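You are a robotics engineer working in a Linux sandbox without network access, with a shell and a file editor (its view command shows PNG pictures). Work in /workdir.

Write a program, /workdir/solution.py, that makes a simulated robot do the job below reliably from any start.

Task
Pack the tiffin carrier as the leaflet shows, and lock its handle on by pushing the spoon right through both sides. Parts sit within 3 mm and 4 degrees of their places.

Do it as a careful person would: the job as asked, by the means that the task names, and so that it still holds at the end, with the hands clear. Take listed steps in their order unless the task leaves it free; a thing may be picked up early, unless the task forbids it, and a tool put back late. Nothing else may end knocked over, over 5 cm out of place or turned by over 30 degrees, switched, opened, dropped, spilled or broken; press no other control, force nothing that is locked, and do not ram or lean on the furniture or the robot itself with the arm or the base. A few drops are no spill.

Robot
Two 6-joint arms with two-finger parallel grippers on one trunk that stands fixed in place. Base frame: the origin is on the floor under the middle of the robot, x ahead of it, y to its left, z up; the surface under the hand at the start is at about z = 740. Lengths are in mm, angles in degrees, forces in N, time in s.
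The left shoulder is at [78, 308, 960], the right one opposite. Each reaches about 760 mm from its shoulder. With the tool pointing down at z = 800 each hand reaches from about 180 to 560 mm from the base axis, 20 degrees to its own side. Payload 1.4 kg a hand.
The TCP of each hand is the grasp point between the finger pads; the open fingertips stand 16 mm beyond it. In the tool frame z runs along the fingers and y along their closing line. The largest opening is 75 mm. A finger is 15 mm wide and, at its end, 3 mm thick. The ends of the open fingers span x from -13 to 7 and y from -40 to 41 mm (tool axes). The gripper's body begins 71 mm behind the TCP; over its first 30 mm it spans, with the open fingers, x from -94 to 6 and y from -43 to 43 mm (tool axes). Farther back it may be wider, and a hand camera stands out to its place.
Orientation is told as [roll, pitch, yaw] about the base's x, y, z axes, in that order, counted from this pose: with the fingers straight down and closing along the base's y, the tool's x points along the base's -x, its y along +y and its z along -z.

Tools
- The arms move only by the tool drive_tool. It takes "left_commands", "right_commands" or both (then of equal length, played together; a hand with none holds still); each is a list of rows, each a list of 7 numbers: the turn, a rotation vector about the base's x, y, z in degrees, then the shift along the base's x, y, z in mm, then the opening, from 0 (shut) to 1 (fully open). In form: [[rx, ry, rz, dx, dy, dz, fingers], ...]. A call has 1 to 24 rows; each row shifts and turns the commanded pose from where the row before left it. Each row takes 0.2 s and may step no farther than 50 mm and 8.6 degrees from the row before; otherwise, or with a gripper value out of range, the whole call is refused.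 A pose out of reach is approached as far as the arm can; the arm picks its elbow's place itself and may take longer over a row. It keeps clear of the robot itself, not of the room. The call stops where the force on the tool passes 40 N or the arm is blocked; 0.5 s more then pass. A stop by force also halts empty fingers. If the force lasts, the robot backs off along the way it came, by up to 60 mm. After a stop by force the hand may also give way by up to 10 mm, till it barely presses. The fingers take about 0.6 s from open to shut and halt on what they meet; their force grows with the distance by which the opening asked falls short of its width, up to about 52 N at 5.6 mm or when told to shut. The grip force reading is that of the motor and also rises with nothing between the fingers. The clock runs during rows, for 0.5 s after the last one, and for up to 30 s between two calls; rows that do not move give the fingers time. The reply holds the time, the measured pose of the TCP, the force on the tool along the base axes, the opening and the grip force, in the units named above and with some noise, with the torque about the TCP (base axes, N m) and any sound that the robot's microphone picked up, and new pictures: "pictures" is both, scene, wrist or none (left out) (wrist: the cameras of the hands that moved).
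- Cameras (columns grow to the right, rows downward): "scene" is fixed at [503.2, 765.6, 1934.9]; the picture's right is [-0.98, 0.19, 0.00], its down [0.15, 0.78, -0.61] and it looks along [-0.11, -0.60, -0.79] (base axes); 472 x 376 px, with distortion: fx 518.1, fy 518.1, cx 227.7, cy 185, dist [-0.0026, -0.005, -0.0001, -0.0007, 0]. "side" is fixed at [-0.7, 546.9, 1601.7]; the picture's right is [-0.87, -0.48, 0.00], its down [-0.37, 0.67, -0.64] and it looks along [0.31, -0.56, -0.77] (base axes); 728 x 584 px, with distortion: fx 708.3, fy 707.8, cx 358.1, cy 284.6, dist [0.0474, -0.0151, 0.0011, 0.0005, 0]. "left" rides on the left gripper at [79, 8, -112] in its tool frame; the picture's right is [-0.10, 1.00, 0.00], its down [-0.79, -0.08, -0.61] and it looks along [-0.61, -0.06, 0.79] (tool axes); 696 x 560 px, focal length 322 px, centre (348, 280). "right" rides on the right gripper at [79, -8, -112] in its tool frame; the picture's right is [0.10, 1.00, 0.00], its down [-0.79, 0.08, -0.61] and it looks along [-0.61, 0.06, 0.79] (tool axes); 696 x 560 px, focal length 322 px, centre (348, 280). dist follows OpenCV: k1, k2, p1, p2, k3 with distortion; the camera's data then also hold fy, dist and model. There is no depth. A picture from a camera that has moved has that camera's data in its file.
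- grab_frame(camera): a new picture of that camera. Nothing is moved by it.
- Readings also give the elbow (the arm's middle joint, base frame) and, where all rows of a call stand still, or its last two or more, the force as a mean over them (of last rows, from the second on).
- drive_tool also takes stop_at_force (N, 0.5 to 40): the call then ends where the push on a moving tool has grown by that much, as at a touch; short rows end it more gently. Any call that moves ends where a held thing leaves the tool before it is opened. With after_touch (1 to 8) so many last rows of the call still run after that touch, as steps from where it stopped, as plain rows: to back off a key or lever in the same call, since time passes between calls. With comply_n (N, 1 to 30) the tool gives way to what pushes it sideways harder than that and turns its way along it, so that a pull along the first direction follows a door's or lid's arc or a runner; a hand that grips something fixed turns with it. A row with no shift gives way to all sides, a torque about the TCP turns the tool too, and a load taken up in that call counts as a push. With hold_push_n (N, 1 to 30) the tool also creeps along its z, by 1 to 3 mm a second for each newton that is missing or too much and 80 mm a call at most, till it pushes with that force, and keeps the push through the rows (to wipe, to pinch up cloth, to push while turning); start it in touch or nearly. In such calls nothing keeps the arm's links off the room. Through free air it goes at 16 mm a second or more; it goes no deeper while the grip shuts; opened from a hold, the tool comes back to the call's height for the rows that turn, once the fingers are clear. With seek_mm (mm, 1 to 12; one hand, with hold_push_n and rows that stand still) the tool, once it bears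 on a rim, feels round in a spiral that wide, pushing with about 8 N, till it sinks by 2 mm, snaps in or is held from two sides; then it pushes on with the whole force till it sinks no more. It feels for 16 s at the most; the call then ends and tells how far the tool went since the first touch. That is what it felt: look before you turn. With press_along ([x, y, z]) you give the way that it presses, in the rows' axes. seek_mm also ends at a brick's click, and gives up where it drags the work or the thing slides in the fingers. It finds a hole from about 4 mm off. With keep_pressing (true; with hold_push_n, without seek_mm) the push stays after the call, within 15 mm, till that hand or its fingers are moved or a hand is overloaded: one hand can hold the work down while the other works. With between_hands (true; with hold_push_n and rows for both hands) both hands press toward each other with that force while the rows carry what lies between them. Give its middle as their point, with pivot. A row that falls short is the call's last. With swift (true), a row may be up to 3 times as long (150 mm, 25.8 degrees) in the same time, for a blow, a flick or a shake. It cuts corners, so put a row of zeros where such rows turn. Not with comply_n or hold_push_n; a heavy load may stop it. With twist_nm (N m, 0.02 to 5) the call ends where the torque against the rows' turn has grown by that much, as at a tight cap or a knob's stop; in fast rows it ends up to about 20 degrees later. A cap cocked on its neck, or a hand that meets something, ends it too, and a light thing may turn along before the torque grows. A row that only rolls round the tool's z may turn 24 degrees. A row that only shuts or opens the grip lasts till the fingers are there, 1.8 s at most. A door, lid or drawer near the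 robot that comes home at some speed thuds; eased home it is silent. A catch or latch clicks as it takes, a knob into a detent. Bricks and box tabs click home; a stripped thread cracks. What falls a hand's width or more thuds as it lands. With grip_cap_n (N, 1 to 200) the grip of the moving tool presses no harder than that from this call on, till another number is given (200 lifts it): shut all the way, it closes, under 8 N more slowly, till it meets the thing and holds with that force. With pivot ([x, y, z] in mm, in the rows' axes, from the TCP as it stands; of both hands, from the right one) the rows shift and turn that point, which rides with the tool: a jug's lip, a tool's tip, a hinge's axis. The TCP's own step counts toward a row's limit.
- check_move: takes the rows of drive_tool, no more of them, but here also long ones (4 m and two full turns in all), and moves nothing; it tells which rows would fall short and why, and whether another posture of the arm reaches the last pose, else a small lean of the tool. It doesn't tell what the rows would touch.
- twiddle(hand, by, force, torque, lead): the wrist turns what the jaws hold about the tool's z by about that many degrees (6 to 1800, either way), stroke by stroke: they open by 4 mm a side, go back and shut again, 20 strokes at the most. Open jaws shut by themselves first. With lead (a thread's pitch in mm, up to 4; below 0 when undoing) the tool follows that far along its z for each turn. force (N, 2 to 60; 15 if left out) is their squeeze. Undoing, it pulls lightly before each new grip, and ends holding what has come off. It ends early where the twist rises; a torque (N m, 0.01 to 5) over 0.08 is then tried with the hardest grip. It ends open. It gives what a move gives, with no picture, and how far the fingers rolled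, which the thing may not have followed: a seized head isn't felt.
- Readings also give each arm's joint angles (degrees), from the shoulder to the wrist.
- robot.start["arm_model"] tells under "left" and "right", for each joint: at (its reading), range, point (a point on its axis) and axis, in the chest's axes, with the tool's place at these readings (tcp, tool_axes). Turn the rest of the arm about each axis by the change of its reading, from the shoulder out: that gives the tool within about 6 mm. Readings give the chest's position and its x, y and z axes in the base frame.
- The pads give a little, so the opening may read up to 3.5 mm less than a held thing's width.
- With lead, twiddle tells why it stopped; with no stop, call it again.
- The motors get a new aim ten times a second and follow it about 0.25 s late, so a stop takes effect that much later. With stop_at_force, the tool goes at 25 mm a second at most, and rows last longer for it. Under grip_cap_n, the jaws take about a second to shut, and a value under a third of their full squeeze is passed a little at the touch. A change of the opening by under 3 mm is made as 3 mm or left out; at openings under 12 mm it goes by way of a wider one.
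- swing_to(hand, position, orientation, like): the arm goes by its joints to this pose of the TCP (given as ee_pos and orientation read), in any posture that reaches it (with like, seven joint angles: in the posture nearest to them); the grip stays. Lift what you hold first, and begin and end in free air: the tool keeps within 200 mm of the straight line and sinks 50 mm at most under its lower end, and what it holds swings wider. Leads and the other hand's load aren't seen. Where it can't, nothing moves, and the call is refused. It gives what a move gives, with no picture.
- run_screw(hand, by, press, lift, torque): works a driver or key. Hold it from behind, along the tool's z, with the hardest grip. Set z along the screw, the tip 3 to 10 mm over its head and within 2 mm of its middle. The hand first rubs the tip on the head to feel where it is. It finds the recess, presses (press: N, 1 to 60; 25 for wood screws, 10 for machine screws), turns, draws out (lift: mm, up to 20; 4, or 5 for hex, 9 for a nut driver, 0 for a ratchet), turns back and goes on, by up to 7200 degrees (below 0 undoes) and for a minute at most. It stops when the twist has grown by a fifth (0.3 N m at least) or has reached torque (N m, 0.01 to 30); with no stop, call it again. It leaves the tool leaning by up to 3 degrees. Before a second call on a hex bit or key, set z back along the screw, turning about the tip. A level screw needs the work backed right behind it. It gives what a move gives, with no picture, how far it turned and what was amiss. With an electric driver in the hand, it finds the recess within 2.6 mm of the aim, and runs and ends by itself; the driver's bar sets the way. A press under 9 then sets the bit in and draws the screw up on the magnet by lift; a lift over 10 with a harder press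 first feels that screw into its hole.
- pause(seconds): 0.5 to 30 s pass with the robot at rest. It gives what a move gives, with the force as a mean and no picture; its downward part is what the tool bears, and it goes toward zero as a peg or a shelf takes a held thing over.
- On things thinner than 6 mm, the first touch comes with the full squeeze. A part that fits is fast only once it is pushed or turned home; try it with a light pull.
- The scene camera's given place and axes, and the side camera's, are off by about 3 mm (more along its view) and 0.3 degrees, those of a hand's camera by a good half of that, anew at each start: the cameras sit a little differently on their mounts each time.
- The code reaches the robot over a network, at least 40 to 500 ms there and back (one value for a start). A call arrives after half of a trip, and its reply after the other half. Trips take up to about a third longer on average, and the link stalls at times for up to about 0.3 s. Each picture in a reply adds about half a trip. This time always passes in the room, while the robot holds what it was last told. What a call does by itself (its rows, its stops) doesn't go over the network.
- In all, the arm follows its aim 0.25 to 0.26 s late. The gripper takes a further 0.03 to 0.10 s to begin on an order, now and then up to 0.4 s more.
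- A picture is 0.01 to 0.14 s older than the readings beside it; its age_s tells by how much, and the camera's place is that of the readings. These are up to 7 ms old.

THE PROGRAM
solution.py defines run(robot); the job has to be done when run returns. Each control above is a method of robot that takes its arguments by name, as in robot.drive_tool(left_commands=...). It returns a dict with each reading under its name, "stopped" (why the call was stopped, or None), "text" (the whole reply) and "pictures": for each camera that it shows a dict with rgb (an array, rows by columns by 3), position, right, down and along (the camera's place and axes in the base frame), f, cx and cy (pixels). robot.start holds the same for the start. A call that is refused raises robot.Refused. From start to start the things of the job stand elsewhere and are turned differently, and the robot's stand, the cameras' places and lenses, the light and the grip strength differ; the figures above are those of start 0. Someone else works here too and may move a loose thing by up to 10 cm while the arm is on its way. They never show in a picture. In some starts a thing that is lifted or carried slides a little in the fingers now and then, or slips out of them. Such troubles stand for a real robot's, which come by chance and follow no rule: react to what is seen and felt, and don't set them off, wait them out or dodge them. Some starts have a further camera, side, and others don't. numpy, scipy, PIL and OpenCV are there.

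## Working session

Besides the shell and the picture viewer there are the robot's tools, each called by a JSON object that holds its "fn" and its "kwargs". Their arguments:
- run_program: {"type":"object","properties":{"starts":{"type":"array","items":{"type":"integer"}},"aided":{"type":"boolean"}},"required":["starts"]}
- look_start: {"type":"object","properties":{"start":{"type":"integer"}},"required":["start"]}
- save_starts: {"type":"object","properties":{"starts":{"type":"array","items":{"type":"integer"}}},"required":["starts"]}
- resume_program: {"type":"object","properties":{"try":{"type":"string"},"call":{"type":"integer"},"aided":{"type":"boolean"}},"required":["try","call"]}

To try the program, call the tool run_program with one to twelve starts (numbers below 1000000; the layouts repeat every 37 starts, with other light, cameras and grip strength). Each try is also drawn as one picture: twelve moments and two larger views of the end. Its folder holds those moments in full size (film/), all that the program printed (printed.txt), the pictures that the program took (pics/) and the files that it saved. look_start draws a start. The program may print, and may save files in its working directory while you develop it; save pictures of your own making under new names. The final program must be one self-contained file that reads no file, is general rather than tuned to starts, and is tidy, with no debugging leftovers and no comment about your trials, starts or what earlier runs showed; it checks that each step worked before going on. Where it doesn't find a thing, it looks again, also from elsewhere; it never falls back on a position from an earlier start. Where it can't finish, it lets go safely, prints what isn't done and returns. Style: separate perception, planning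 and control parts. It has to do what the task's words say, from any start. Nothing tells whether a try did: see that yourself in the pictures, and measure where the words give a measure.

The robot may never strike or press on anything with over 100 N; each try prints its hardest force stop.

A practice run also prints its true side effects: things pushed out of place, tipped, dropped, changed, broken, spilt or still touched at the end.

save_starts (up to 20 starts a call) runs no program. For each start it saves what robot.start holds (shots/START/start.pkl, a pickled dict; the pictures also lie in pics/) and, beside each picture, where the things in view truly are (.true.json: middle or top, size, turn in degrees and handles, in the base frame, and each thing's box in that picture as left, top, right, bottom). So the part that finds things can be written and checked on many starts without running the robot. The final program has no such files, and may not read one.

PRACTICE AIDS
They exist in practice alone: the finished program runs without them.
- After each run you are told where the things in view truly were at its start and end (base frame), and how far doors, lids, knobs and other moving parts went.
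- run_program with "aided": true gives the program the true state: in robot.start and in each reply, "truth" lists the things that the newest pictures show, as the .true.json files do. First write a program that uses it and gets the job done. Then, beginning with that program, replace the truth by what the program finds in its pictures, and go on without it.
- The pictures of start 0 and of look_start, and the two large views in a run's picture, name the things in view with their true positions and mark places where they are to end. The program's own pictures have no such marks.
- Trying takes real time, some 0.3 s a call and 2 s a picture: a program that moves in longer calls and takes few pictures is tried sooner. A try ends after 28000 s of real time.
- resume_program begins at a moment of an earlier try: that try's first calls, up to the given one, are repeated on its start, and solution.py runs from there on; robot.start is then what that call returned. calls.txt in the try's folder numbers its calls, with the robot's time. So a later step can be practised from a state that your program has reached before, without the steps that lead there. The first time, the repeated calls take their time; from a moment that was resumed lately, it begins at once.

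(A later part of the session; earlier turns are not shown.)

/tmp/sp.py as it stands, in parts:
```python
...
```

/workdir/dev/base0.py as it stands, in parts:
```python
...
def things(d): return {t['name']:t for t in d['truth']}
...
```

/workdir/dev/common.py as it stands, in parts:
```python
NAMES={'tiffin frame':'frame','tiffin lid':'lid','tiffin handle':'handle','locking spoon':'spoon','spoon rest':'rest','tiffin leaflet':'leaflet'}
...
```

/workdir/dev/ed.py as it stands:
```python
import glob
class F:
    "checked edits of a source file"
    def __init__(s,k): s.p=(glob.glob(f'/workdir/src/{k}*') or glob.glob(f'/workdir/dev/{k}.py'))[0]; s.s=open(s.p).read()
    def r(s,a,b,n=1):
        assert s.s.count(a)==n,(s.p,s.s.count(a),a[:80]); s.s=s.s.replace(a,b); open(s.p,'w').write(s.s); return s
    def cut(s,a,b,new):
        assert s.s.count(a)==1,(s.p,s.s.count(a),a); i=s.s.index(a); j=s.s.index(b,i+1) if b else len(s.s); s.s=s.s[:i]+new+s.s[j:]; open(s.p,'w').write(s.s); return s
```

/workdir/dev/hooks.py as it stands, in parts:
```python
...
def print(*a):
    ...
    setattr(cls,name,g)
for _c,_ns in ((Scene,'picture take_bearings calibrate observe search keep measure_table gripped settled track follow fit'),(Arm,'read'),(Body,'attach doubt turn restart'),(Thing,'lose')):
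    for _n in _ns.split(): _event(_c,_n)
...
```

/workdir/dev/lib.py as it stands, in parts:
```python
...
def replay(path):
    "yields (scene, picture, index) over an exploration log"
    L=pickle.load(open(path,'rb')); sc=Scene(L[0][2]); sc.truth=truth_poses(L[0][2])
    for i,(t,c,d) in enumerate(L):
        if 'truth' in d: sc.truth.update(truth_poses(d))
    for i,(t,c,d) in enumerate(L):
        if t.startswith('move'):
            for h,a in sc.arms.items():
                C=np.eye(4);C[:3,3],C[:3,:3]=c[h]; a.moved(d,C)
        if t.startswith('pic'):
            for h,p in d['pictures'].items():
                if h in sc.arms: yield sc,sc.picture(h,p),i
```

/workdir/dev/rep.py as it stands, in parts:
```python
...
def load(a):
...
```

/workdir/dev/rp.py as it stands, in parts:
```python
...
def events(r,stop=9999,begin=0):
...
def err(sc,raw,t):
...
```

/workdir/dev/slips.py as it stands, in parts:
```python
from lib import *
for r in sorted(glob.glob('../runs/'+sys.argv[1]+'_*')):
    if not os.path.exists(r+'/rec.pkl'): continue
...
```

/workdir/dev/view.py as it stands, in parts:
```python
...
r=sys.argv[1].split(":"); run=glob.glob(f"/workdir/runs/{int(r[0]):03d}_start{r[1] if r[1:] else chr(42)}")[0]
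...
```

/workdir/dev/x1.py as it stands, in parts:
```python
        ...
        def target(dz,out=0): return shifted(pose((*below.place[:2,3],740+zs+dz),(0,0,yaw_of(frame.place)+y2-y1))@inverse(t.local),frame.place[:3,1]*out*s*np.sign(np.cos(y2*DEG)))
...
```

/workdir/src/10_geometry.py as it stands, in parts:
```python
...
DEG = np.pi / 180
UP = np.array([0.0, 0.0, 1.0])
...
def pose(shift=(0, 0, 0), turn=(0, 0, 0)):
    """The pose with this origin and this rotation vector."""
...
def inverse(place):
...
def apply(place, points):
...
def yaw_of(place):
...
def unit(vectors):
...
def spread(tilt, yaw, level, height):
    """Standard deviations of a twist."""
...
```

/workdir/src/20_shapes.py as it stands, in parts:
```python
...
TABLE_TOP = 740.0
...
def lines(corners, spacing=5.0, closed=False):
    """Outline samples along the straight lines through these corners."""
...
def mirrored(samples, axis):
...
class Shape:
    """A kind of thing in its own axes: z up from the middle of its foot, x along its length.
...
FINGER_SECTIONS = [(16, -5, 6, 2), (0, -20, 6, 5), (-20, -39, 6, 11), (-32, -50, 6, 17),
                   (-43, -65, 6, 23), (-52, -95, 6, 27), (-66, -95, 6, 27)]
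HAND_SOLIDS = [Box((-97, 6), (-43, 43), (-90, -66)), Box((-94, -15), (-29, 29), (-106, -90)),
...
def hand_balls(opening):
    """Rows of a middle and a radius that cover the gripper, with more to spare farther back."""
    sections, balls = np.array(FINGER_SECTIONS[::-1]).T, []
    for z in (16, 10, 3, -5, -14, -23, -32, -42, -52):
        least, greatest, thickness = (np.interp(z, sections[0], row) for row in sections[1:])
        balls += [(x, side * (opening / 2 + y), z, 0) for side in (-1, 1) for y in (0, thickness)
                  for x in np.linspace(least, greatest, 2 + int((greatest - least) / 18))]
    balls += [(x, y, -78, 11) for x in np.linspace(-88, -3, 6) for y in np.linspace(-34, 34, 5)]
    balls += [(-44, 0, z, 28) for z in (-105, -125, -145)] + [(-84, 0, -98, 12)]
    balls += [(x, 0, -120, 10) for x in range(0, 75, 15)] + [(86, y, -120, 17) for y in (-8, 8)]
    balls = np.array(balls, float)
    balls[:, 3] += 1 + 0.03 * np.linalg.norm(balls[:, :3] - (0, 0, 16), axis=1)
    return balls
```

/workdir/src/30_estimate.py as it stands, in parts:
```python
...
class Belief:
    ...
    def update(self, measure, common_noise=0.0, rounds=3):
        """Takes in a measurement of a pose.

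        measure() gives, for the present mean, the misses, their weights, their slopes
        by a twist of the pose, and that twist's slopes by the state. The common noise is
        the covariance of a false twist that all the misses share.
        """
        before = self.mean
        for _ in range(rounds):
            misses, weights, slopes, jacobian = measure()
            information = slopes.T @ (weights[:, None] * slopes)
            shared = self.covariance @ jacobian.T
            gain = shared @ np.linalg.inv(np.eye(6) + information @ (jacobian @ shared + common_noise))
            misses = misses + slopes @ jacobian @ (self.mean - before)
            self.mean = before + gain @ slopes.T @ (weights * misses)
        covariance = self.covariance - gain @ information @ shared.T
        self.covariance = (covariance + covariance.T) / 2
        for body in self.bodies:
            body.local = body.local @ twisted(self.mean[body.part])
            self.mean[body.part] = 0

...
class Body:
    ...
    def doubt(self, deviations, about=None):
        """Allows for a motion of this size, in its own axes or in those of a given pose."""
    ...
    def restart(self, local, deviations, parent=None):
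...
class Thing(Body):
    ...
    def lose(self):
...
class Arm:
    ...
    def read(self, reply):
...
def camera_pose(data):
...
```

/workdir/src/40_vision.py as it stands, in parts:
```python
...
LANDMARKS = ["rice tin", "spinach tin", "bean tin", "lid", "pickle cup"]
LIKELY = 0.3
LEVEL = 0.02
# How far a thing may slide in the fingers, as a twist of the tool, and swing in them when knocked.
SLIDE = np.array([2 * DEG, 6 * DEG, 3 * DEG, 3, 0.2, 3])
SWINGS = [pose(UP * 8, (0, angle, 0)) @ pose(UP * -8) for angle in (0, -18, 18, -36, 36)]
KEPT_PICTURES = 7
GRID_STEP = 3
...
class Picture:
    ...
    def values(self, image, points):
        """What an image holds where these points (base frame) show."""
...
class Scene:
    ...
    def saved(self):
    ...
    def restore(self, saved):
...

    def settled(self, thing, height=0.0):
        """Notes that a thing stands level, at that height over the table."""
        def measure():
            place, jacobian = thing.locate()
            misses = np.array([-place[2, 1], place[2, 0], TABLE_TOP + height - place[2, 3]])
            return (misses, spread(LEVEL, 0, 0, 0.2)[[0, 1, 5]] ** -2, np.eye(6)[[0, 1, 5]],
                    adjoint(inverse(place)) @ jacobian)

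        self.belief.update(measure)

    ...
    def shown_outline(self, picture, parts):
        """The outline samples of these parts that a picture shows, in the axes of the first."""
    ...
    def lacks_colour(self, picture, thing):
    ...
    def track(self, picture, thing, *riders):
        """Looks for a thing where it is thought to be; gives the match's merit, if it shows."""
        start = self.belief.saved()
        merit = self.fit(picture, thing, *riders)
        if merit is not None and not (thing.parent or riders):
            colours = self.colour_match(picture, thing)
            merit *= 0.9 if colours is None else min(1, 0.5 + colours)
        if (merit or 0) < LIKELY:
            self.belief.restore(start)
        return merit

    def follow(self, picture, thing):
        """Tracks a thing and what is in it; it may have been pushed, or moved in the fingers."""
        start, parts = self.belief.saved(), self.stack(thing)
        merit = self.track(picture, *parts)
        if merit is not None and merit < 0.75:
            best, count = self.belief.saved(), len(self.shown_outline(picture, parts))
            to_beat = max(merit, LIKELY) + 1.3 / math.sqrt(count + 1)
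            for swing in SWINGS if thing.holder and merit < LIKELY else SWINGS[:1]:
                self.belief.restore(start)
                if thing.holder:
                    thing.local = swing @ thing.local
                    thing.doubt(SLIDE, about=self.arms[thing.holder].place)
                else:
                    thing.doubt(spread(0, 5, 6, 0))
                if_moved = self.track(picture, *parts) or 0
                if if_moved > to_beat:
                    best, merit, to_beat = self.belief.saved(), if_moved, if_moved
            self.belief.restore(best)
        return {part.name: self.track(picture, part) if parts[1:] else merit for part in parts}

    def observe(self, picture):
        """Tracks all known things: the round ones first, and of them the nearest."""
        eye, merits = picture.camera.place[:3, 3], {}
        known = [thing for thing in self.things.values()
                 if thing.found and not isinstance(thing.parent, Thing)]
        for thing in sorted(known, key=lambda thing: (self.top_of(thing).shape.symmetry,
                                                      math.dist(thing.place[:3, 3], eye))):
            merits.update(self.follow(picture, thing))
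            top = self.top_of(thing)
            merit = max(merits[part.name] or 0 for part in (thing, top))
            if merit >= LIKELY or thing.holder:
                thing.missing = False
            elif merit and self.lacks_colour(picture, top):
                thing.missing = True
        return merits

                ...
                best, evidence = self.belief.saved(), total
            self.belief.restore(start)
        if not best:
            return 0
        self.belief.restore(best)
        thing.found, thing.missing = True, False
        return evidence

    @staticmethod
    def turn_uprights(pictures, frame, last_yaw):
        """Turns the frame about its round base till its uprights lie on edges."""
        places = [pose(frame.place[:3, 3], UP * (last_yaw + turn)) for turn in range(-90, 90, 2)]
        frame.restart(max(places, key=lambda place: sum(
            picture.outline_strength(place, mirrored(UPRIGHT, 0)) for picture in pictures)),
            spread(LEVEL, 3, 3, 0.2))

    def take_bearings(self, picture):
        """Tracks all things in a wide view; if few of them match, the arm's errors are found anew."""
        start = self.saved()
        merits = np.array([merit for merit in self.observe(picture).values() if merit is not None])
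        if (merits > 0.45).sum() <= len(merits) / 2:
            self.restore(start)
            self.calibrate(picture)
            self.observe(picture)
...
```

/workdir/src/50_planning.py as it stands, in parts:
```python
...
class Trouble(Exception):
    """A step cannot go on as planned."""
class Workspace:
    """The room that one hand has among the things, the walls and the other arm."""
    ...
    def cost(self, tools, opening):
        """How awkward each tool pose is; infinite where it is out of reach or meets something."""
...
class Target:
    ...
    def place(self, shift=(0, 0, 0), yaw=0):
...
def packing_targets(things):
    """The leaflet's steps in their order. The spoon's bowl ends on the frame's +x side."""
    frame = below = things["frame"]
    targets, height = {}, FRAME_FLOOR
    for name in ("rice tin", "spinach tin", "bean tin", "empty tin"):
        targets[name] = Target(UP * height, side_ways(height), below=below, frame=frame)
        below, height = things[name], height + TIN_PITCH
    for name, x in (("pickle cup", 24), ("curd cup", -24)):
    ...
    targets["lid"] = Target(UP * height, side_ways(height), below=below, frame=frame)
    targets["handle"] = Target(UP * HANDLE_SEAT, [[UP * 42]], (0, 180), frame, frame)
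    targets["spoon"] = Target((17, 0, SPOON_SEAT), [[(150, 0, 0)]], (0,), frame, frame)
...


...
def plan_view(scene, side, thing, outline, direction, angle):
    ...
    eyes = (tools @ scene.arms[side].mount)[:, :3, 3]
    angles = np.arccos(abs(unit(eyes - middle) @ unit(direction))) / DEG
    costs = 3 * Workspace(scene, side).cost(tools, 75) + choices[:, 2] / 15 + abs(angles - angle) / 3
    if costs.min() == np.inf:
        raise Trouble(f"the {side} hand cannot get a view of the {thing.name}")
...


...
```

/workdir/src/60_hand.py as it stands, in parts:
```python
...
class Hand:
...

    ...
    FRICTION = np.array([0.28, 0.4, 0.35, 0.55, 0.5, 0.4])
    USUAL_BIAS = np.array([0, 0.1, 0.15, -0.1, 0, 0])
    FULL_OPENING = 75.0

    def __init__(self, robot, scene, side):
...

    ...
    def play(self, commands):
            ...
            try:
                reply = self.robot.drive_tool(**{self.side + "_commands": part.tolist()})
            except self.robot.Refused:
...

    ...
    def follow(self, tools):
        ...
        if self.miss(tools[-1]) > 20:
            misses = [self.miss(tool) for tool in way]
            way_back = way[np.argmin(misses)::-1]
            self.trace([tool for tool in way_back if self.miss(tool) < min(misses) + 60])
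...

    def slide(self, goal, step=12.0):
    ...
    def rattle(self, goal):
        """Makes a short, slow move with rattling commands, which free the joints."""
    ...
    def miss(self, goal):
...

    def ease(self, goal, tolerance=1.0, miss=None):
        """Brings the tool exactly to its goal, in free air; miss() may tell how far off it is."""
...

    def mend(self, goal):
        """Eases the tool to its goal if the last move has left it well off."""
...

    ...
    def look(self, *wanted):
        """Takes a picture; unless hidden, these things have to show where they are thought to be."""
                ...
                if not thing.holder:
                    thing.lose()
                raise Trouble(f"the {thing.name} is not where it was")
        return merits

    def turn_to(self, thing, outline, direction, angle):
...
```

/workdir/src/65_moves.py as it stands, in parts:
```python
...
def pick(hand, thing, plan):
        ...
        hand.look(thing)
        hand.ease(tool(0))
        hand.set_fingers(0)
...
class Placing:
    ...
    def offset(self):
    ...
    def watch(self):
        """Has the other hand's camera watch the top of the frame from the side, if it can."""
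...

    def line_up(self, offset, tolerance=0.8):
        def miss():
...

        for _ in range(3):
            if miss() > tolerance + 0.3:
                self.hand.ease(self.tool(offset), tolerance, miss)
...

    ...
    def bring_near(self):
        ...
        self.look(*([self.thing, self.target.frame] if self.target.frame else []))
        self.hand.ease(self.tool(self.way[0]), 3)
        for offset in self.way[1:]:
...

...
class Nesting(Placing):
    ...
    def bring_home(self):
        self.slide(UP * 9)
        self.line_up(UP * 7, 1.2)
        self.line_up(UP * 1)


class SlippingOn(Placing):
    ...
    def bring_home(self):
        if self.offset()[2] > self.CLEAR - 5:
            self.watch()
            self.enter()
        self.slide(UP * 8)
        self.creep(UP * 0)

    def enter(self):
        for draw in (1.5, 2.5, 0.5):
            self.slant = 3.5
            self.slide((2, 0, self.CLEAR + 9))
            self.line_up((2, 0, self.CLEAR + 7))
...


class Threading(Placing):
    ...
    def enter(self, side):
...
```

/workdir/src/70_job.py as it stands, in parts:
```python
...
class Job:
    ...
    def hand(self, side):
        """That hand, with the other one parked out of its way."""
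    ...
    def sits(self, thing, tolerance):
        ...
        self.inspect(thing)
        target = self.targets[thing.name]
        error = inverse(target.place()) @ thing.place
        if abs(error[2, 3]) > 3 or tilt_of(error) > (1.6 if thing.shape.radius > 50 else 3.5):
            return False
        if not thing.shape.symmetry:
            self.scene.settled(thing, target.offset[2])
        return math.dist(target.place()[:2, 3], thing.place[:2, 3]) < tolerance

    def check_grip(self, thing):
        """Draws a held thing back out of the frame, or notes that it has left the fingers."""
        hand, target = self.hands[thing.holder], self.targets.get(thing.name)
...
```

```bash
cd /workdir/dev && python3 - <<'E'
from ed import F
F('20').r('''SPOON = Shape(
    [mirrored(lines([(45, 5.9, 6), (-79, 5.9, 6)]), 1),
     lines([(-79, -5.9, 6), (-91, -2, 5.7), (-91, 2, 5.7), (-79, 5.9, 6)], 2),
''','''SPOON = Shape(
    [mirrored(lines([(45, 5.9, 6), (-79, 5.9, 6)], 7), 1),
     mirrored(lines([(45, 5.9, 4), (-79, 5.9, 4)], 7), 1),
     lines([(-79, -5.9, 6), (-91, -2, 5.7), (-91, 2, 5.7), (-79, 5.9, 6)], 2),
''')
E
timeout 550 python3 sp.py $(cat /tmp/S) | paste - -; python3 view.py 21:98 2 500 398,spoon,110,0,0,6 387,spoon,110,0,0,6
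```

```text
21:90 [-0.40 -0.90 -0.30] end [ 0.00 -1.90  0.50]	21:94 [ 0.50 -0.70 -0.30] end [ 1.00 -0.80  0.30]
21:97 [-4.00  0.60 -0.70] end [-0.50  0.10  0.80]	21:98 [-3.50  1.40 -1.00] end [-1.90 -0.50  0.10]
21:99 [ 2.50 -0.80  0.20] end [ 0.80 -0.60  0.60]	21:100 [ 0.80 -0.90 -0.10] end [ 0.00 -1.70  0.60]
21:103 [ 0.40 -1.30  0.10] end [-1.50 -0.60  0.80]	20:47 [ 0.80  0.50 -0.10] end [ 1.00  1.00  1.40]
20:51 [ 0.90 -1.90  0.00] end [ 0.90 -1.10 -0.50]	20:52 [ 0.80  0.80 -0.10] end [ 0.80  1.00  0.50]
20:56 [ 0.30 -1.10 -0.40] end [-0.60 -0.90  0.40]	20:58 [ 0.70 -0.50  0.10] end [-0.30  0.20  0.50]
20:59 [ 1.30  0.40 -0.30] end [-0.30 -0.70  0.10]	20:68 [ 0.60 -0.40 -0.10] end [ 0.30 -0.40  0.50]
mean [ 0.12 -0.35 -0.20 -0.02 -0.50  0.47] rms [ 1.68  0.97  0.38  0.89  0.96  0.63]	
```

View /workdir/v/a.png

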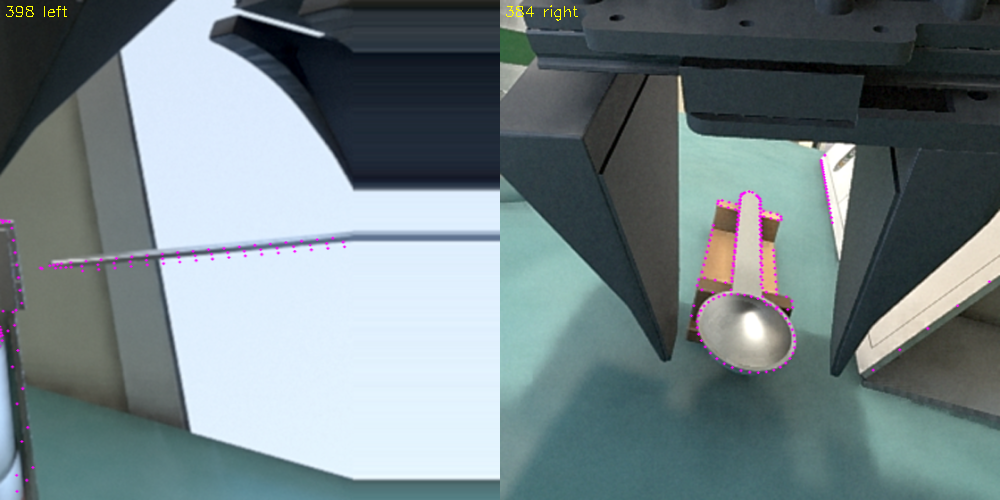

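```bash
cd /workdir/dev && python3 - <<'E'
from ed import F
F('20').r('''     lines([(-79, -5.9, 6), (-91, -2, 5.7), (-91, 2, 5.7), (-79, 5.9, 6)], 2),
''','''     lines([(-79, -5.9, 6), (-91, -2, 5.7), (-91, 2, 5.7), (-79, 5.9, 6)], 2),
     lines([(-91, 0, 4.6), (-91, 0, 5.4)], 0.16),
''')
E
timeout 550 python3 sp.py $(cat /tmp/S) | paste - -; cat > t.py <<'E'
from lib import *
for r in open('/tmp/S').read().split():
    a,b=r.split(':'); calls,looks=pickle.load(open(f'/workdir/runs/0{a}_start{b}/rec.pkl','rb'))
    o=[]
    for L in looks:
        F=inverse(L['things']['frame']); s=(F@L['things']['spoon'])[:3,3]
        if L['side']=='left' and s[2]>180 and 60<s[0]<100: o=[(F@L['cam'])[:3,3]-[0,0,191]]
    print(r,o[0].round(),L['side'],((F@L['cam'])[:3,3]-[0,0,191]).round(),end=' | ')
E
python3 t.py | sed 's/\.00//g; s/  */ /g'
```

```text
21:90 [-0.40 -0.90 -0.30] end [ 0.20 -1.20  0.40]	21:94 [ 0.40 -0.70 -0.30] end [ 0.40 -0.60  0.30]
21:97 [-0.70 -0.10 -0.30] end [-0.40  0.10  0.70]	21:98 [-3.90  0.80 -1.10] end [-1.50 -0.70  0.10]
21:99 [ 1.50 -0.80  0.10] end [-0.10 -0.20  0.60]	21:100 [ 0.30 -0.90 -0.10] end [-0.60 -1.20  0.40]
21:103 [ 0.30 -1.30  0.10] end [-1.60 -0.60  0.80]	20:47 [ 0.90  0.50 -0.10] end [ 0.90  1.10  1.40]
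20:51 [ 1.50 -2.10  0.10] end [ 1.70 -1.60  0.00]	20:52 [ 1.30  0.60  0.10] end [ 0.60  1.00  0.50]
20:56 [ 0.40 -1.10 -0.40] end [-1.70 -0.30  0.30]	20:58 [ 0.70 -0.50  0.10] end [ 0.20  1.50  1.20]
20:59 [ 1.50  0.40 -0.20] end [ 0.00 -0.70  0.10]	20:68 [ 0.90 -0.40 -0.00] end [ 0.20 -0.60  0.50]
mean [ 0.34 -0.44 -0.17 -0.12 -0.28  0.51] rms [ 1.41  0.91  0.36  0.95  0.93  0.63]	Traceback (most recent call last):
  File "/workdir/dev/t.py", line 6, in <module>
    F=inverse(L['things']['frame']); s=(F@L['things']['spoon'])[:3,3]
              ~~~~~~~~~~~^^^^^^^^^
KeyError: 'frame'
```

```bash
cd /workdir/dev && sed -i 's/for L in looks:/for L in looks[20:]:/' t.py && python3 t.py | sed 's/\.00//g; s/  */ /g'
```

```text
21:90 [ -12 -207 37] left [-132 -193 35] | 21:94 [ 16 -207 34] left [-104 -210 32] | 21:97 [ 17 -206 36] right [ 151 101 62] | 21:98 [ 13 -207 37] left [-106 -208 34] | 21:99 [ 4 -206 36] left [-117 -201 37] | 21:100 [ 17 -202 35] left [-102 -211 34] | 21:103 [ -10 -207 35] left [-125 -184 85] | 20:47 [ -16 -211 32] right [ 163 85 62] | 20:51 [ -17 -208 32] left [-137 -194 30] | 20:52 [ 12 -206 37] right [ 154 97 60] | 20:56 [ -14 -214 30] left [-133 -193 33] | 20:58 [ -7 -205 35] right [ 194 100 71] | 20:59 [ 20 -207 34] left [-104 -213 34] | 20:68 [ 17 -209 37] right [ 179 126 71] | 
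```

```bash
cd /workdir && dev/lq 21:94 284 303 | cut -c1-260 | tail -5; dev/lq 21:101 104 113 | cut -c1-260 | tail -3; dev/lq 21:103 360 375 | cut -c1-260 | tail -5; dev/lq 21:99 428 446 | cut -c1-260; dev/lq 21:99 462 474 | cut -c1-200;  dev/lq 21:98 124 127 | cut -c1-200
```

```text
287 look r hand 57  e [-228.1 -185.6 34.6] t0 true [-226.4 -186.2 34] t0 yaw -57.3/-57 288 slide r[4.9 0.1 -0.1]
289 look r hand 60  e [-228 -185.6 34.6] t0 true [-226.4 -186.2 34] t0 yaw -57.3/-57 290 R [3.3 -0.7 -1.2] 291 R [-0.3 -4.3 -2.2] 292 R [1.9 -3.3 -2.7] 293 R [-1.5 -1.8 0] 294 R [-0.4 -0.5 0.9] 295 slide r[-0.2 1.1 -2.1]
296 look r hand 57  e [-228 -185.6 34.6] t0 true [-226.4 -186.2 34] t0 yaw -57.3/-57 297 R [-1 0.5 -2.5] 298 R [-0.4 -1.3 1.4] 299 R [-0 -1.4 -1.3] 300 R [0.6 -0.6 -1.3] 301 R [-0.1 -0.6 -3.1] 302 R [0.9 2.2 4.9] 303 slide r[-1.6 1.8 3.2]
303 PRINT Trying again: something holds the right hand back.
303 PLAN handle right 28 direct yaw 180 t40 way [0 0 42] 
105 PLAN spinach tin right 20 direct yaw 200 t10 way [0 -70 16] 106 slide r[1.1 -0.3 -2.8]
107 look r fram 69 lid 81 hand 48 e [-0.5 1 74] t0.5 true [-1.1 0.9 74] t1 108 R [2.4 1.8 2.6] 109 R [2.8 2 2.7] 110 R [3.5 2.3 2.4] 111 R [3.9 2.3 2.5] 112 R [3.5 2.8 2.2] 113 R [2.8 2.7 2.7]
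113 PRINT Trying again: something holds the right hand back. 
364 look r hand 33  e [-320.5 12.8 34.6] t0 true [-320.2 10.2 34] t0 yaw -50.4/-50 365 slide r[-3.8 1.2 0.2]
366 look r hand 58  e [-320.5 12.8 34.6] t0 true [-320.2 10.2 34] t0 yaw -50.4/-50 367 slide r[-1 2.8 3]
368 look r hand 60  e [-320.6 12.8 34.6] t0 true [-320.2 10.2 34] t0 yaw -50.5/-50 369 R [0.4 0.3 1.3] 370 R [-2.5 -1.2 -8.2] 371 R [0.7 1.4 4] 372 R [-0 -0.9 -3.4] 373 R [0.9 -3.2 -2.2] 374 R [-1.4 2.8 5] 375 slide r[-0.9 -1.2 -2.5]
375 PRINT Trying again: something holds the right hand back.
375 PLAN handle right 43 direct yaw 180 t64 way [0 0 42] 
428 look r lid 66 hand 33 e [-4.5 1.5 245.6] t3.2 true [-4.9 1.1 229] t4 yaw -0/0 FRAME TILT 1 429 R [1.3 1.2 2.3]
430 look l fram 40 lid 42 hand 26  e [-4.6 0.5 238.8] t0.6 true [-4.9 1.1 222] t1 yaw -0.2/0 FRAME TILT 1
431 look r lid 63 hand 59 e [-2.4 1 228.8] t6.3 true [-4.9 1.1 222] t1 yaw 0.6/0 FRAME TILT 1 432 slide r[2 2 2.5]
433 look l fram 58 lid 54 hand 61  e [-8.9 2.2 217.2] t3.6 true [-9.1 1.5 218] t4 yaw -0.5/0
434 look r lid 62 hand 68 e [-10 1.4 217.3] t3.9 true [-9.1 1.5 218] t4 yaw -0.6/0 435 R [1.2 2.1 3]
436 look l fram 66 lid 50 hand 65  e [-6.9 -1.1 216.5] t1 true [-5.5 1.9 216] t1 yaw -0.2/0 FRAME TILT 1
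437 look r fram 65 lid 52 hand 65 e [-7.2 1.5 216.1] t0.6 true [-5.5 1.9 216] t1 yaw 0.5/0 FRAME TILT 1 438 fingers r 29 -> 28.8 0.2
440 PRINT Trying again: something is in the way of the right hand. 441 travel r[-15.4 -4.3 0.4] 442 fingers r 75 -> 74.8 0.1 443 travel r[-6.1 -8.6 -8.7]
444 look r fram 71 lid 54 hand 19  e [-7.1 1.5 216.1] t0.7 true [-13.6 -0.9 211] t5 yaw 0.5/-4
444 PRINT Trying again: the handle is not where it was. 445 travel l[0.3 -0.8 -0.3] 446 travel r[-6.9 -2.9 4.5] 
462 R [-1.6 2.1 -0.6] 463 R [-0.1 0.2 -0.7] 464 fingers r 0 -> 15.3 57
464 PLAN handle right 11 direct yaw 180 t32 way [0 0 42] 465 slide r[1.5 1.3 3]
466 look r lid 70 hand 75 e [-8.4 -0.1 223.2] t4.8 true [-10 -0.5 221] t4 yaw -0.3/0 467 R [4.4 3.7 2.5]
468 look r fram 62 lid 63 hand 69 spoo 94 e [-5.5 3.8 216.3] t1 true [-6.8 3.4 214] t1 yaw -0/0 469 fingers r 29 -> 29.4 0.1 470 slide r[3.3 0.1 -0.2]
471 look r fram 64 lid 64 hand 66 spoo 89 472 fingers r 75 -> 75 0.1 473 travel r[-0.2 -1 1.3]
474 look r fram 61 lid 64 hand 61 e [-5.7 3.2 211.1] t4.7 true [-6.8 3.4 211] t5 yaw -0.1/0
474 SITS False [-8.6 3.2 -2.7] handle est [-5.7 3.2 211.1] t4.7 true [-6.8 3.4 211] t5 yaw -0.1/0
474 PLAN handle right 15 direct yaw 180 t32 way [0 0 42] 
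124 fingers r 21 -> 20.5 0 125 travel r[-1.7 -0 -0.3]
126 look r hand 49  e [-199.3 -63.3 22.2] t0 true [-156.3 -96.1 22] t0
126 PRINT Trying again: the bean tin is not where it was. 127 fingers r 75 -> 74.9 0.1 
```

```bash
cd /workdir && dev/lq 21:99 398 427 | cut -c1-230; W=120 dev/lg 21:103 369 374 rattle; W=120 dev/lg 21:94 297 302 rattle
```

```text
398 R [3.4 3.2 4.6] 399 R [3.8 2.8 3.5] 400 R [3.7 2.9 3.7] 401 travel l[-0.5 2.1 -0.8] 402 slide r[3.1 4.7 5.5]
403 look l fram 59 lid 53 hand 25 e [-2.3 -0.8 261.2] t5.1 true [-3.5 0.9 245] t6 yaw 0.3/1
404 look r lid 68 hand 37 e [-2.6 0.9 260.9] t5.2 true [-3.5 0.9 245] t6 yaw 0.3/1 405 R [3.5 4.4 6.4] 406 R [3.4 4.4 4.4] 407 R [3.3 3.9 3.6] 408 R [2.8 3.4 3.4] 409 R [2.4 2.1 3] 410 R [2.3 2.1 3.2]
411 look l fram 56 lid 52 hand 24 e [-1.9 1.4 256.8] t4.5 true [-4.1 1.7 241] t6 yaw -0.8/0
412 look r lid 69 hand 35 e [-3.2 1.7 256.5] t4.7 true [-4.1 1.7 241] t6 yaw -0.8/0 413 R [2.2 2.5 1.5] 414 R [-0 0.2 1.7] 415 R [1 1.2 1.4] 416 R [0.9 0.6 1.1] 417 R [1.2 1.2 0.8] 418 R [1 0.3 0.4]
419 look l fram 46 lid 50 hand 29 e [-2.7 1.1 253.9] t3.6 true [-4.1 1.8 237] t5 yaw -0.7/0 FRAME TILT 1
420 look r lid 69 hand 37 e [-3.2 2.4 253.4] t4 true [-3.3 2.4 237] t5 yaw -0.8/0 FRAME TILT 1 421 R [-0.1 -0.4 -1.3] 422 R [-0.6 -0 -0.3]
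423 look l fram 16 lid 15 hand 26 e [4.5 -0.4 253.2] t3.6 true [-1.3 1.5 235] t4 yaw -0/0 FRAME TILT 2
424 look r lid 45 hand 35 e [3 1 253.4] t4 true [-1.3 1.5 235] t4 yaw 0.2/0 FRAME TILT 2 425 R [-0.2 -0.8 0.9] 426 R [0.6 -0.6 0.9]
427 look l fram 47 lid 49 hand 30  e [-4.9 -0.3 246.9] t3.3 true [-4.9 1.1 229] t4 yaw -0.1/0 FRAME TILT 1 
369 rattle [0 1 -29 24 15 16] [0.4 0.3 1.3]
370 rattle [12 50 35 -8 19 -11] [-2.5 -1.2 -8.2]
371 rattle [5 -10 -55 40 8 0] [0.7 1.4 4]
372 rattle [-2 38 -21 15 17 3] [-0 -0.9 -3.4]
373 rattle [-29 -25 96 -61 -26 -21] [0.9 -3.2 -2.2]
374 rattle [23 -54 23 -8 5 18] [-1.4 2.8 5]
297 rattle [12 40 -32 19 -8 1] [-1 0.5 -2.5]
298 rattle [-1 -48 58 -12 3 7] [-0.4 -1.3 1.4]
299 rattle [-7 -7 37 -16 -5 3] [-0 -1.4 -1.3]
300 rattle [-3 30 -32 24 16 25] [0.6 -0.6 -1.3]
301 rattle [1 22 28 -41 1 -18] [-0.1 -0.6 -3.1]
302 rattle [6 -33 -34 8 2 10] [0.9 2.2 4.9]
```

```bash
cd /workdir && dev/lq 21:99 352 398 'look|est|fing|PLAN|PRINT' | cut -c1-150; cd dev; python3 view.py 21:99 3 340 380,handle,110,0,0,35 393,handle,110,0,0,35 403,handle,110,0,0,35
```

```text
353 look r fram 60 lid 69 hand 41 spoo 67  e [-0.5 0.9 177.5] t0.2 true [-0.7 0.7 177] t0
353 SITS True [-0.7 1.1 0.3] lid est [-0.7 1.1 177.3] t0 true [-0.7 0.7 177] t0
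353 PLAN handle left 48 via [465 90] yaw 15 t40 way [0 0 40] 355 fingers l 33 -> 32.8 0.1
357 look l hand 65  e [-371.7 -61.1 35] t0 true [-372.7 -59.8 34] t0 yaw -66/-66
359 look l hand 65  e [-371.6 -61.1 35] t0 true [-372.7 -59.8 34] t0 yaw -66/-66
361 look l hand 57 e [-371.6 -61.1 35] t0 true [-372.7 -59.8 34] t0 yaw -66/-66 364 fingers l 0 -> 15.3 56.4
366 look l hand 63  e [-370.7 -58.6 65.8] t0.6 true [-372.7 -58.4 64] t1 yaw -65.9/-66
366 PLAN handle left 41 via [465 90] yaw 15 t40 way [0 0 40]
368 look l hand 56  e [-186.9 -133.7 73.5] t0.2 true [-189.6 -131.7 74] t0 yaw -32.9/-33
371 look l hand 61  e [-185.5 -133 42.3] t0.3 true [-187.4 -131.1 43] t0 yaw -32.7/-33
373 look l hand 64  e [-184.4 -130.8 35.4] t0.4 true [-187.4 -129.7 36] t0 yaw -32.9/-33 374 fingers l 29 -> 29.4 0.1
376 look l hand 63 
376 PLAN handle right 22 direct yaw 180 t40 way [0 0 42] 377 fingers l 75 -> 74.8 0 379 fingers r 33 -> 32.8 0.1
381 look r hand 64  e [-185 -130.7 34.8] t0 true [-187.4 -129.7 34] t0 yaw -31.8/-32
383 look r hand 64  e [-184.9 -130.3 34.8] t0 true [-187.4 -129.7 34] t0 yaw -31.8/-32
385 look r hand 56 e [-185 -130.5 34.8] t0 true [-187.4 -129.7 34] t0 yaw -31.9/-32 390 fingers r 0 -> 15.1 57.2
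392 look r hand 47  e [-190.3 -128.9 62.3] t0.7 true [-191.6 -129.5 63] t1 yaw -32/-32
392 PLAN handle right 16 direct yaw 180 t40 way [0 0 42]
394 look r lid 78 hand 35 e [-6.1 4.4 259.8] t1.1 true [-6.2 3.9 244] t1 yaw -0.2/0 
```

View /workdir/v/a.png

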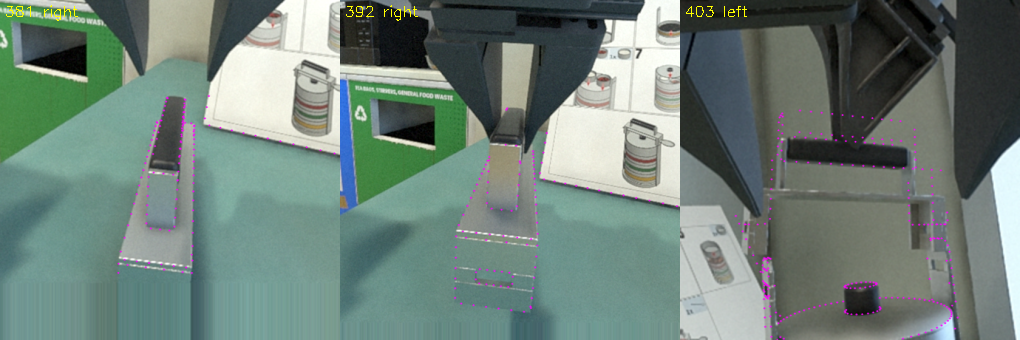

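```bash
cd /workdir/dev && cat > sl.py <<'E'
"sl.py GLOB: true slides of held things between looks (base axes)"
from lib import *
for r in sorted(glob.glob('../runs/'+sys.argv[1]+'_*')):
    if not os.path.exists(r+'/rec.pkl'): continue
    calls,looks=pickle.load(open(r+'/rec.pkl','rb')); last={}; o=[]
    grips=[i for i,(k,kw,d) in enumerate(calls) if k=='drive_tool' and len(list(kw.values())[0])==2 and abs(np.array(list(kw.values())[0])[:,:6]).max()<1e-3]
    for L in looks:
        g=max([i for i in grips if i<L['n'] and L['side']+'_commands' in calls[i][1]],default=None)
        if g is None or list(calls[g][1].values())[0][0][6]>0 or not L['raw']: continue
        now={NAMES.get(t['name'],t['name']):t for t in calls[L['n']][2].get('truth',[])}
        C=camera_pose(calls[L['n']][2]['pictures'][L['side']])
        for n,t in now.items():
            if n not in L['things'] or n=='frame': continue
            k=(g,n); rel=inverse(L['tool'])@L['things'][n]; p=apply(inverse(L['tool']),t['centre'])
            if k in last and np.linalg.norm(p)<95 and np.linalg.norm(p-last[k][0])<35 and math.dist(L['tool'][:3,3],last[k][1])>45 and np.linalg.norm(p-last[k][0])>4.5:
                o.append(f"{L['n']}{n[:4]}{(L['tool'][:3,:3]@(p-last[k][0])).round().astype(int)} m{L['merits'].get(n) or 0:.2f}")
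            last[k]=p,L['tool'][:3,3]
    if o: print(r[9:].replace('_start',':'),*o)
E
python3 sl.py '0[12]*' | sed 's/  */ /g'
```

```text
11:4 30rice[-3 -1 4] m0.85
13:21 31rice[-3 5 0] m0.26
13:30 29rice[-5 -2 0] m0.44
14:21 28rice[ 5 2 2] m0.59 119empt[-3 -3 -1] m0.68
14:30 30rice[-5 -4 -3] m0.59 94spin[-13 7 0] m0.82 159empt[-5 1 0] m0.59
14:4 31rice[ 11 7 1] m0.65 97spin[ 10 -16 -1] m0.88
16:5 32lid[ 2 -4 -1] m0.77 89rice[ 1 8 0] m0.50 151bean[ 1 9 1] m0.85 186empt[ 10 -14 1] m0.65 220pick[ 14 -16 0] m0.34
17:17 59rice[-7 -5 0] m0.79 90spin[ 4 -10 0] m0.84 118bean[ 6 1 0] m0.86 147empt[-9 3 -2] m0.38 176pick[-19 -13 -1] m0.66 197pick[ 1 -6 -2] m0.32 223curd[-12 8 -1] m0.43 308lid[ 4 -12 0] m0.62 396spoo[ 6 -3 0] m0.49
17:4 30rice[-2 -9 -1] m0.75 63spin[ 12 -18 -2] m0.88
19:4 30rice[ 1 6 0] m0.64 62spin[ 10 -16 0] m0.86 98bean[ 0 3 -9] m0.71 183pick[ 3 4 -1] m0.59 217curd[ 10 9 1] m0.78 301lid[ 4 7 -1] m0.77 333hand[ 26 7 1] m0.79 490spoo[ 1 0 5] m0.54 501spoo[24 13 -1] m0.58 505spoo[ 3 -17 2] m0.53 515spoo[ 13 13 1] m0.58 519spoo[ 3 -17 2] m0.53 531spoo[14 13 -1] m0.57 533spoo[ 3 -17 1] m0.49
19:40 79rice[20 27 -2] m0.81 201bean[-27 -21 -4] m0.86 261empt[ 8 -2 0] m0.43 310pick[ 10 7 0] m0.76
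19:43 52rice[ 18 4 1] m0.78 132bean[ 3 7 2] m0.82 161empt[ 1 -6 0] m0.53 206pick[ 3 -7 0] m0.56 245curd[17 -3 1] m0.44 298hand[ 1 4 2] m0.68 359spoo[ 2 7 1] m0.62
19:44 61spin[ 9 4 0] m0.78
19:5 88rice[ 1 9 -1] m0.53 156bean[ 1 11 1] m0.80 188empt[-1 10 -1] m0.27
20:45 59rice[-14 -9 1] m0.88 97spin[ -4 -12 0] m0.86 134bean[ 8 12 0] m0.56 170empt[-12 -6 -1] m0.62 209pick[-11 1 0] m0.66 269curd[-11 -19 -1] m0.50 328lid[ 4 -3 -2] m0.76
20:47 62rice[-12 -2 -1] m0.86 141bean[-4 -6 -1] m0.70 273pick[-3 3 -1] m0.35 307curd[-6 3 -1] m0.46 409hand[-2 5 0] m0.70
20:51 49spin[-3 4 -1] m0.57 103rice[ 15 10 1] m0.85 139spin[ 5 -1 1] m0.79 179bean[ 3 10 1] m0.87 340hand[-2 -6 1] m0.63 369hand[-4 -5 0] m0.69 427spoo[ 5 7 0] m0.61
20:52 58rice[-1 8 0] m0.57 64rice[ 8 -7 0] m0.56 66rice[-2 6 1] m0.55 128spin[-2 6 0] m0.85 198empt[ 6 -6 0] m0.65 283pick[ 5 -7 0] m0.37 311curd[20 -3 -1] m0.48 342lid[ 0 5 -1] m0.77 393hand[ 9 -3 0] m0.78
20:56 84rice[ 2 4 0] m0.85 329curd[ 2 4 -1] m0.53
20:58 205pick[ 3 4 -1] m0.54
20:59 56rice[20 11 -2] m0.69 96spin[30 -4 1] m0.83 131bean[ 9 20 0] m0.53 173empt[-18 -15 -1] m0.63 209pick[-7 -3 0] m0.44 292curd[-15 -3 -1] m0.48 354lid[ 7 0 0] m0.73
20:68 57rice[ 3 5 0] m0.87 92spin[ 28 -11 0] m0.73 130bean[ 2 6 0] m0.85 168empt[ 8 -16 1] m0.55 222pick[ -3 -13 0] m0.42 280lid[ 10 20 0] m0.75 315hand[ 5 -9 2] m0.73 344hand[ 15 -12 1] m0.77 397spoo[ 3 9 1] m0.72
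21:100 53rice[ 1 -6 1] m0.54 126bean[ 2 0 -5] m0.78 235curd[-3 4 0] m0.43 306hand[ 5 7 0] m0.74 358spoo[-3 -7 0] m0.66
21:101 34rice[ 0 -5 0] m0.87 66spin[25 -5 1] m0.85 269empt[-1 -5 0] m0.63 311pick[ 25 0 1] m0.72 342curd[ 15 13 0] m0.61 390curd[24 -5 0] m0.58
21:102 78rice[-3 -8 0] m0.69 117spin[ 3 -6 0] m0.84 191empt[-7 10 -1] m0.64 232pick[-6 11 -1] m0.60 271curd[-23 9 0] m0.52 380hand[-9 6 1] m0.60
21:103 57rice[ 7 2 1] m0.89 89spin[ 13 19 0] m0.81 160bean[-5 -4 0] m0.69 191empt[-10 5 0] m0.49 223pick[ 18 16 1] m0.56 300curd[10 -4 0] m0.60 338lid[-9 8 0] m0.71 392hand[21 0 -5] m0.59 469spoo[-8 -5 1] m0.71
21:91 53rice[-4 -2 0] m0.85 90spin[-8 1 0] m0.87 161empt[-5 3 -1] m0.68 212pick[-3 5 -1] m0.53
21:94 52rice[ 12 2 0] m0.86 162empt[15 14 -1] m0.68 198pick[ 8 -3 1] m0.45 235curd[ 21 3 1] m0.47 264lid[-4 11 -1] m0.67 320hand[ 17 6 0] m0.79 376spoo[-6 1 1] m0.67
21:97 78rice[-8 6 -1] m0.84
21:98 222pick[ 5 0 -1] m0.52 264curd[ 5 0 -1] m0.51 344hand[ 6 1 0] m0.79 395spoo[-6 -2 1] m0.68
21:99 96spin[ 4 6 0] m0.82 145bean[ 0 3 -5] m0.77 185empt[ 2 6 -7] m0.47 222pick[ 3 -15 0] m0.40 293curd[ 5 -17 1] m0.44 368hand[ 2 -11 3] m0.56 394hand[ 0 -11 -17] m0.35 533spoo[ 10 13 1] m0.55
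```

```bash
cd /workdir/dev && python3 view.py 21:92 3 340 22 26 32
```

```text
(no output)
```

View /workdir/v/a.png

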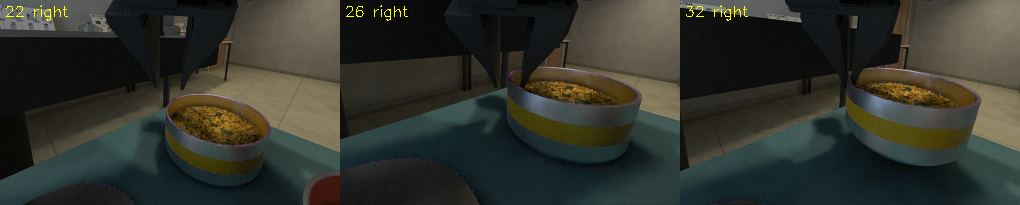

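```bash
cd /workdir && cat > /tmp/e2.py <<'E'
import sys; sys.path.insert(0,'/workdir/dev')
from ed import F
f=F('20')
f.r('(-43, -65, 6, 23), (-52, -95, 6, 27), (-66, -95, 6, 27)]','(-43, -65, 6, 23), (-45, -95, 6, 27), (-66, -95, 6, 27)]')
f.r('''    balls += [(x, y, -78, 11)''','''    balls += [(x, side * (opening / 2 + y), -53, 8)
              for side in (-1, 1) for y in (6, 20) for x in (-88, -76, -64)]
    balls += [(x, y, -78, 11)''')
f=F('40')
f.cut('# How far a thing may slide in the fingers','KEPT_PICTURES','''# How far a thing may shift in the fingers unnoticed, as a twist of the tool.
SLIDE = np.array([2 * DEG, 6 * DEG, 3 * DEG, 3, 0.2, 3])
# Under these merits, a held thing is also sought sunk by so many mm or swung by so many degrees.
MISHAPS = [(0.75, 0, 0), (0.6, 8, 0), (0.55, 16, 0)] + [(0.3, 0, turn) for turn in (-18, 18, -36, 36)]
''').r('LIKELY = 0.3\n','LIKELY, SURE = 0.3, 0.6\n')
f.r('merit *= 0.9 if colours is None else min(1, 0.5 + colours)','merit *= 0.9 if colours is None else min(1, 0.7 + 0.6 * colours)')
f.cut('        merit = self.track(picture, *parts)\n        if merit is not None and merit < 0.75','        return {part.name: self.track','''        merit = self.track(picture, *parts)
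        for poor, sink, swing in MISHAPS if thing.holder else MISHAPS[:1]:
            if merit is not None and merit < poor:
                best, count = self.belief.saved(), len(self.shown_outline(picture, parts))
                self.belief.restore(start)
                self.suppose_moved(thing, sink, swing)
                if_moved = self.track(picture, *parts) or 0
                if if_moved > max(merit, LIKELY) + 1.3 / math.sqrt(count + 1):
                    merit = if_moved
                else:
                    self.belief.restore(best)
''')
f.r('''    def follow(self, picture, thing):''','''    def suppose_moved(self, thing, sink, swing):
        if thing.holder:
            tool = self.arms[thing.holder].place
            thing.local = pose(UP * 8 - sink * tool[2, :3], (0, swing, 0)) @ pose(UP * -8) @ thing.local
            thing.doubt(SLIDE, about=tool)
        else:
            thing.doubt(spread(0, 5, 6, 0), about=pose(thing.place[:3, 3]))

    def follow(self, picture, thing):''')
f.r('''            if merit >= LIKELY or thing.holder:
                thing.missing = False
            elif merit and self.lacks_colour(picture, top):''','''            if merit >= SURE or thing.holder:
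                thing.missing = False
            elif 0 < merit < LIKELY and self.lacks_colour(picture, top):''')
f.r('''    def settled(self, thing''','''    @staticmethod
    def dropped(thing):
        """Notes that a thing has left the fingers; till it is found, it counts as standing below."""
        thing.restart(pose((*thing.place[:2, 3], TABLE_TOP), UP * yaw_of(thing.place)),
                      spread(LEVEL, 15, 10, 0.2))
        thing.missing = True

    def settled(self, thing''')
f=F('50')
f.r('[[UP * 42]], (0, 180)','[[UP * 62]], (0, 180)')
f.r('''    angles = np.arccos(abs(unit(eyes - middle) @ unit(direction))) / DEG
    costs = 3 * Workspace(scene, side).cost(tools, 75) + choices[:, 2] / 15 + abs(angles - angle) / 3
''','''    rays = unit(eyes - middle)
    angles, elevations = np.arccos(abs(rays @ unit(direction))) / DEG, np.arcsin(rays[:, 2]) / DEG
    costs = (3 * Workspace(scene, side).cost(tools, 75) + choices[:, 2] / 15
             + abs(angles - angle) / 3 + np.maximum(20 - elevations, 0))
''')
f=F('60')
f.r('''    USUAL_BIAS = np.array([0, 0.1, 0.15, -0.1, 0, 0])
''','''    USUAL_BIAS = np.array([0, 0.1, 0.15, -0.1, 0, 0])
    BIAS_RANGE = np.array([0.8, 1.0, 1.5, 2.0, 1.2, 0.8])
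''')
f.cut('    def ease(self','    def mend(','''    def ease(self, goal, tolerance, miss=None):
        """Brings the tool exactly to its goal, in free air; miss() may tell how far off it is."""
        misses = []
        for gain in (0.6, 0.4, 0.3, 0.25, 0.2, 0.2, 0.15, 0.15):
            self.bias = np.clip(self.bias + gain * np.clip(self.rattle(goal), -1, 1),
                                self.USUAL_BIAS - self.BIAS_RANGE, self.USUAL_BIAS + self.BIAS_RANGE)
            misses.append(miss() if miss else self.miss(goal))
            if misses[-1] < tolerance * 1.15 ** (len(misses) - 1):
                return
            if len(misses) > 3 and min(misses) > tolerance + 3.5:
                self.bias = self.USUAL_BIAS
                raise Trouble(f"something holds the {self.side} hand back")

''')
f.r('''            misses = [self.miss(tool) for tool in way]
''','''            self.bias, misses = self.USUAL_BIAS, [self.miss(tool) for tool in way]
''')
f=F('65')
f.r('hand.ease(tool(0))','hand.ease(tool(0), 1 if thing.parent else 1.4)').r('self.hand.ease(self.tool(self.way[0]), 3)','self.hand.ease(self.tool(self.way[0]), 2.5)')
f.r('''    def line_up(self, offset, tolerance=0.8):''','''    def line_up(self, offset, tolerance=0.8, rounds=3):''').r('''        for _ in range(3):
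            if miss() >''','''        for _ in range(rounds):
            if miss() >''').r('self.line_up(UP * 7, 1.2)','self.line_up(UP * 7, 1.1, 2)')
f.r('''        if self.offset()[2] > self.CLEAR - 5:
            self.watch()
            self.enter()
        self.slide(UP * 8)''','''        self.watch()
        self.look()
        self.enter()
        self.slide(UP * 8)''').r('''            self.slant = 3.5
''','''            if self.offset()[2] < self.CLEAR:
                self.slide((*self.offset()[:2], self.CLEAR + 9))
            self.slant = 3.5
''')
f=F('70')
f.r('''        if not thing.shape.symmetry:
            self.scene.settled(thing, target.offset[2])
        return math.dist(target.place()[:2, 3], thing.place[:2, 3]) < tolerance
''','''        self.scene.settled(thing, target.offset[2])
        if large:
            return math.dist(self.frame.place[:2, 3], thing.place[:2, 3]) < min(tolerance + 0.6, 2.6)
        return math.dist(target.place()[:2, 3], thing.place[:2, 3]) < tolerance
''').r('''        target = self.targets[thing.name]
        error =''','''        target, large = self.targets[thing.name], thing.shape.radius > 50
        error =''').r('(1.6 if thing.shape.radius > 50 else 3.5)','(1.6 if large else 3.5)').r('''        else:
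            thing.lose()

    def take_stock''','''        else:
            self.scene.dropped(thing)

    def take_stock''')
F('hooks').r('gripped settled','gripped settled')
E
python3 /tmp/e2.py && cd dev && cat > t.py <<'E'
from rp import *
for n,name,a,res,sc,raw in events('21:99',412,353):
    if name=='observe' and n>390:
        t=sc.things['handle']; print(n,round(res['handle'],2),err(sc,raw,t)[0].round(1))
E
timeout 500 python3 t.py
```

```text
392 0.47 [ 1.30  0.60 -0.70]
394 0.66 [ 1.60  0.10  1.70]
403 0.5 [-0.70 -1.70 -0.90]
404 0.73 [-0.80 -0.00 -1.20]
411 0.51 [ 0.20 -0.30 -1.00]
412 0.7 [-0.70 -0.10 -1.60]
```

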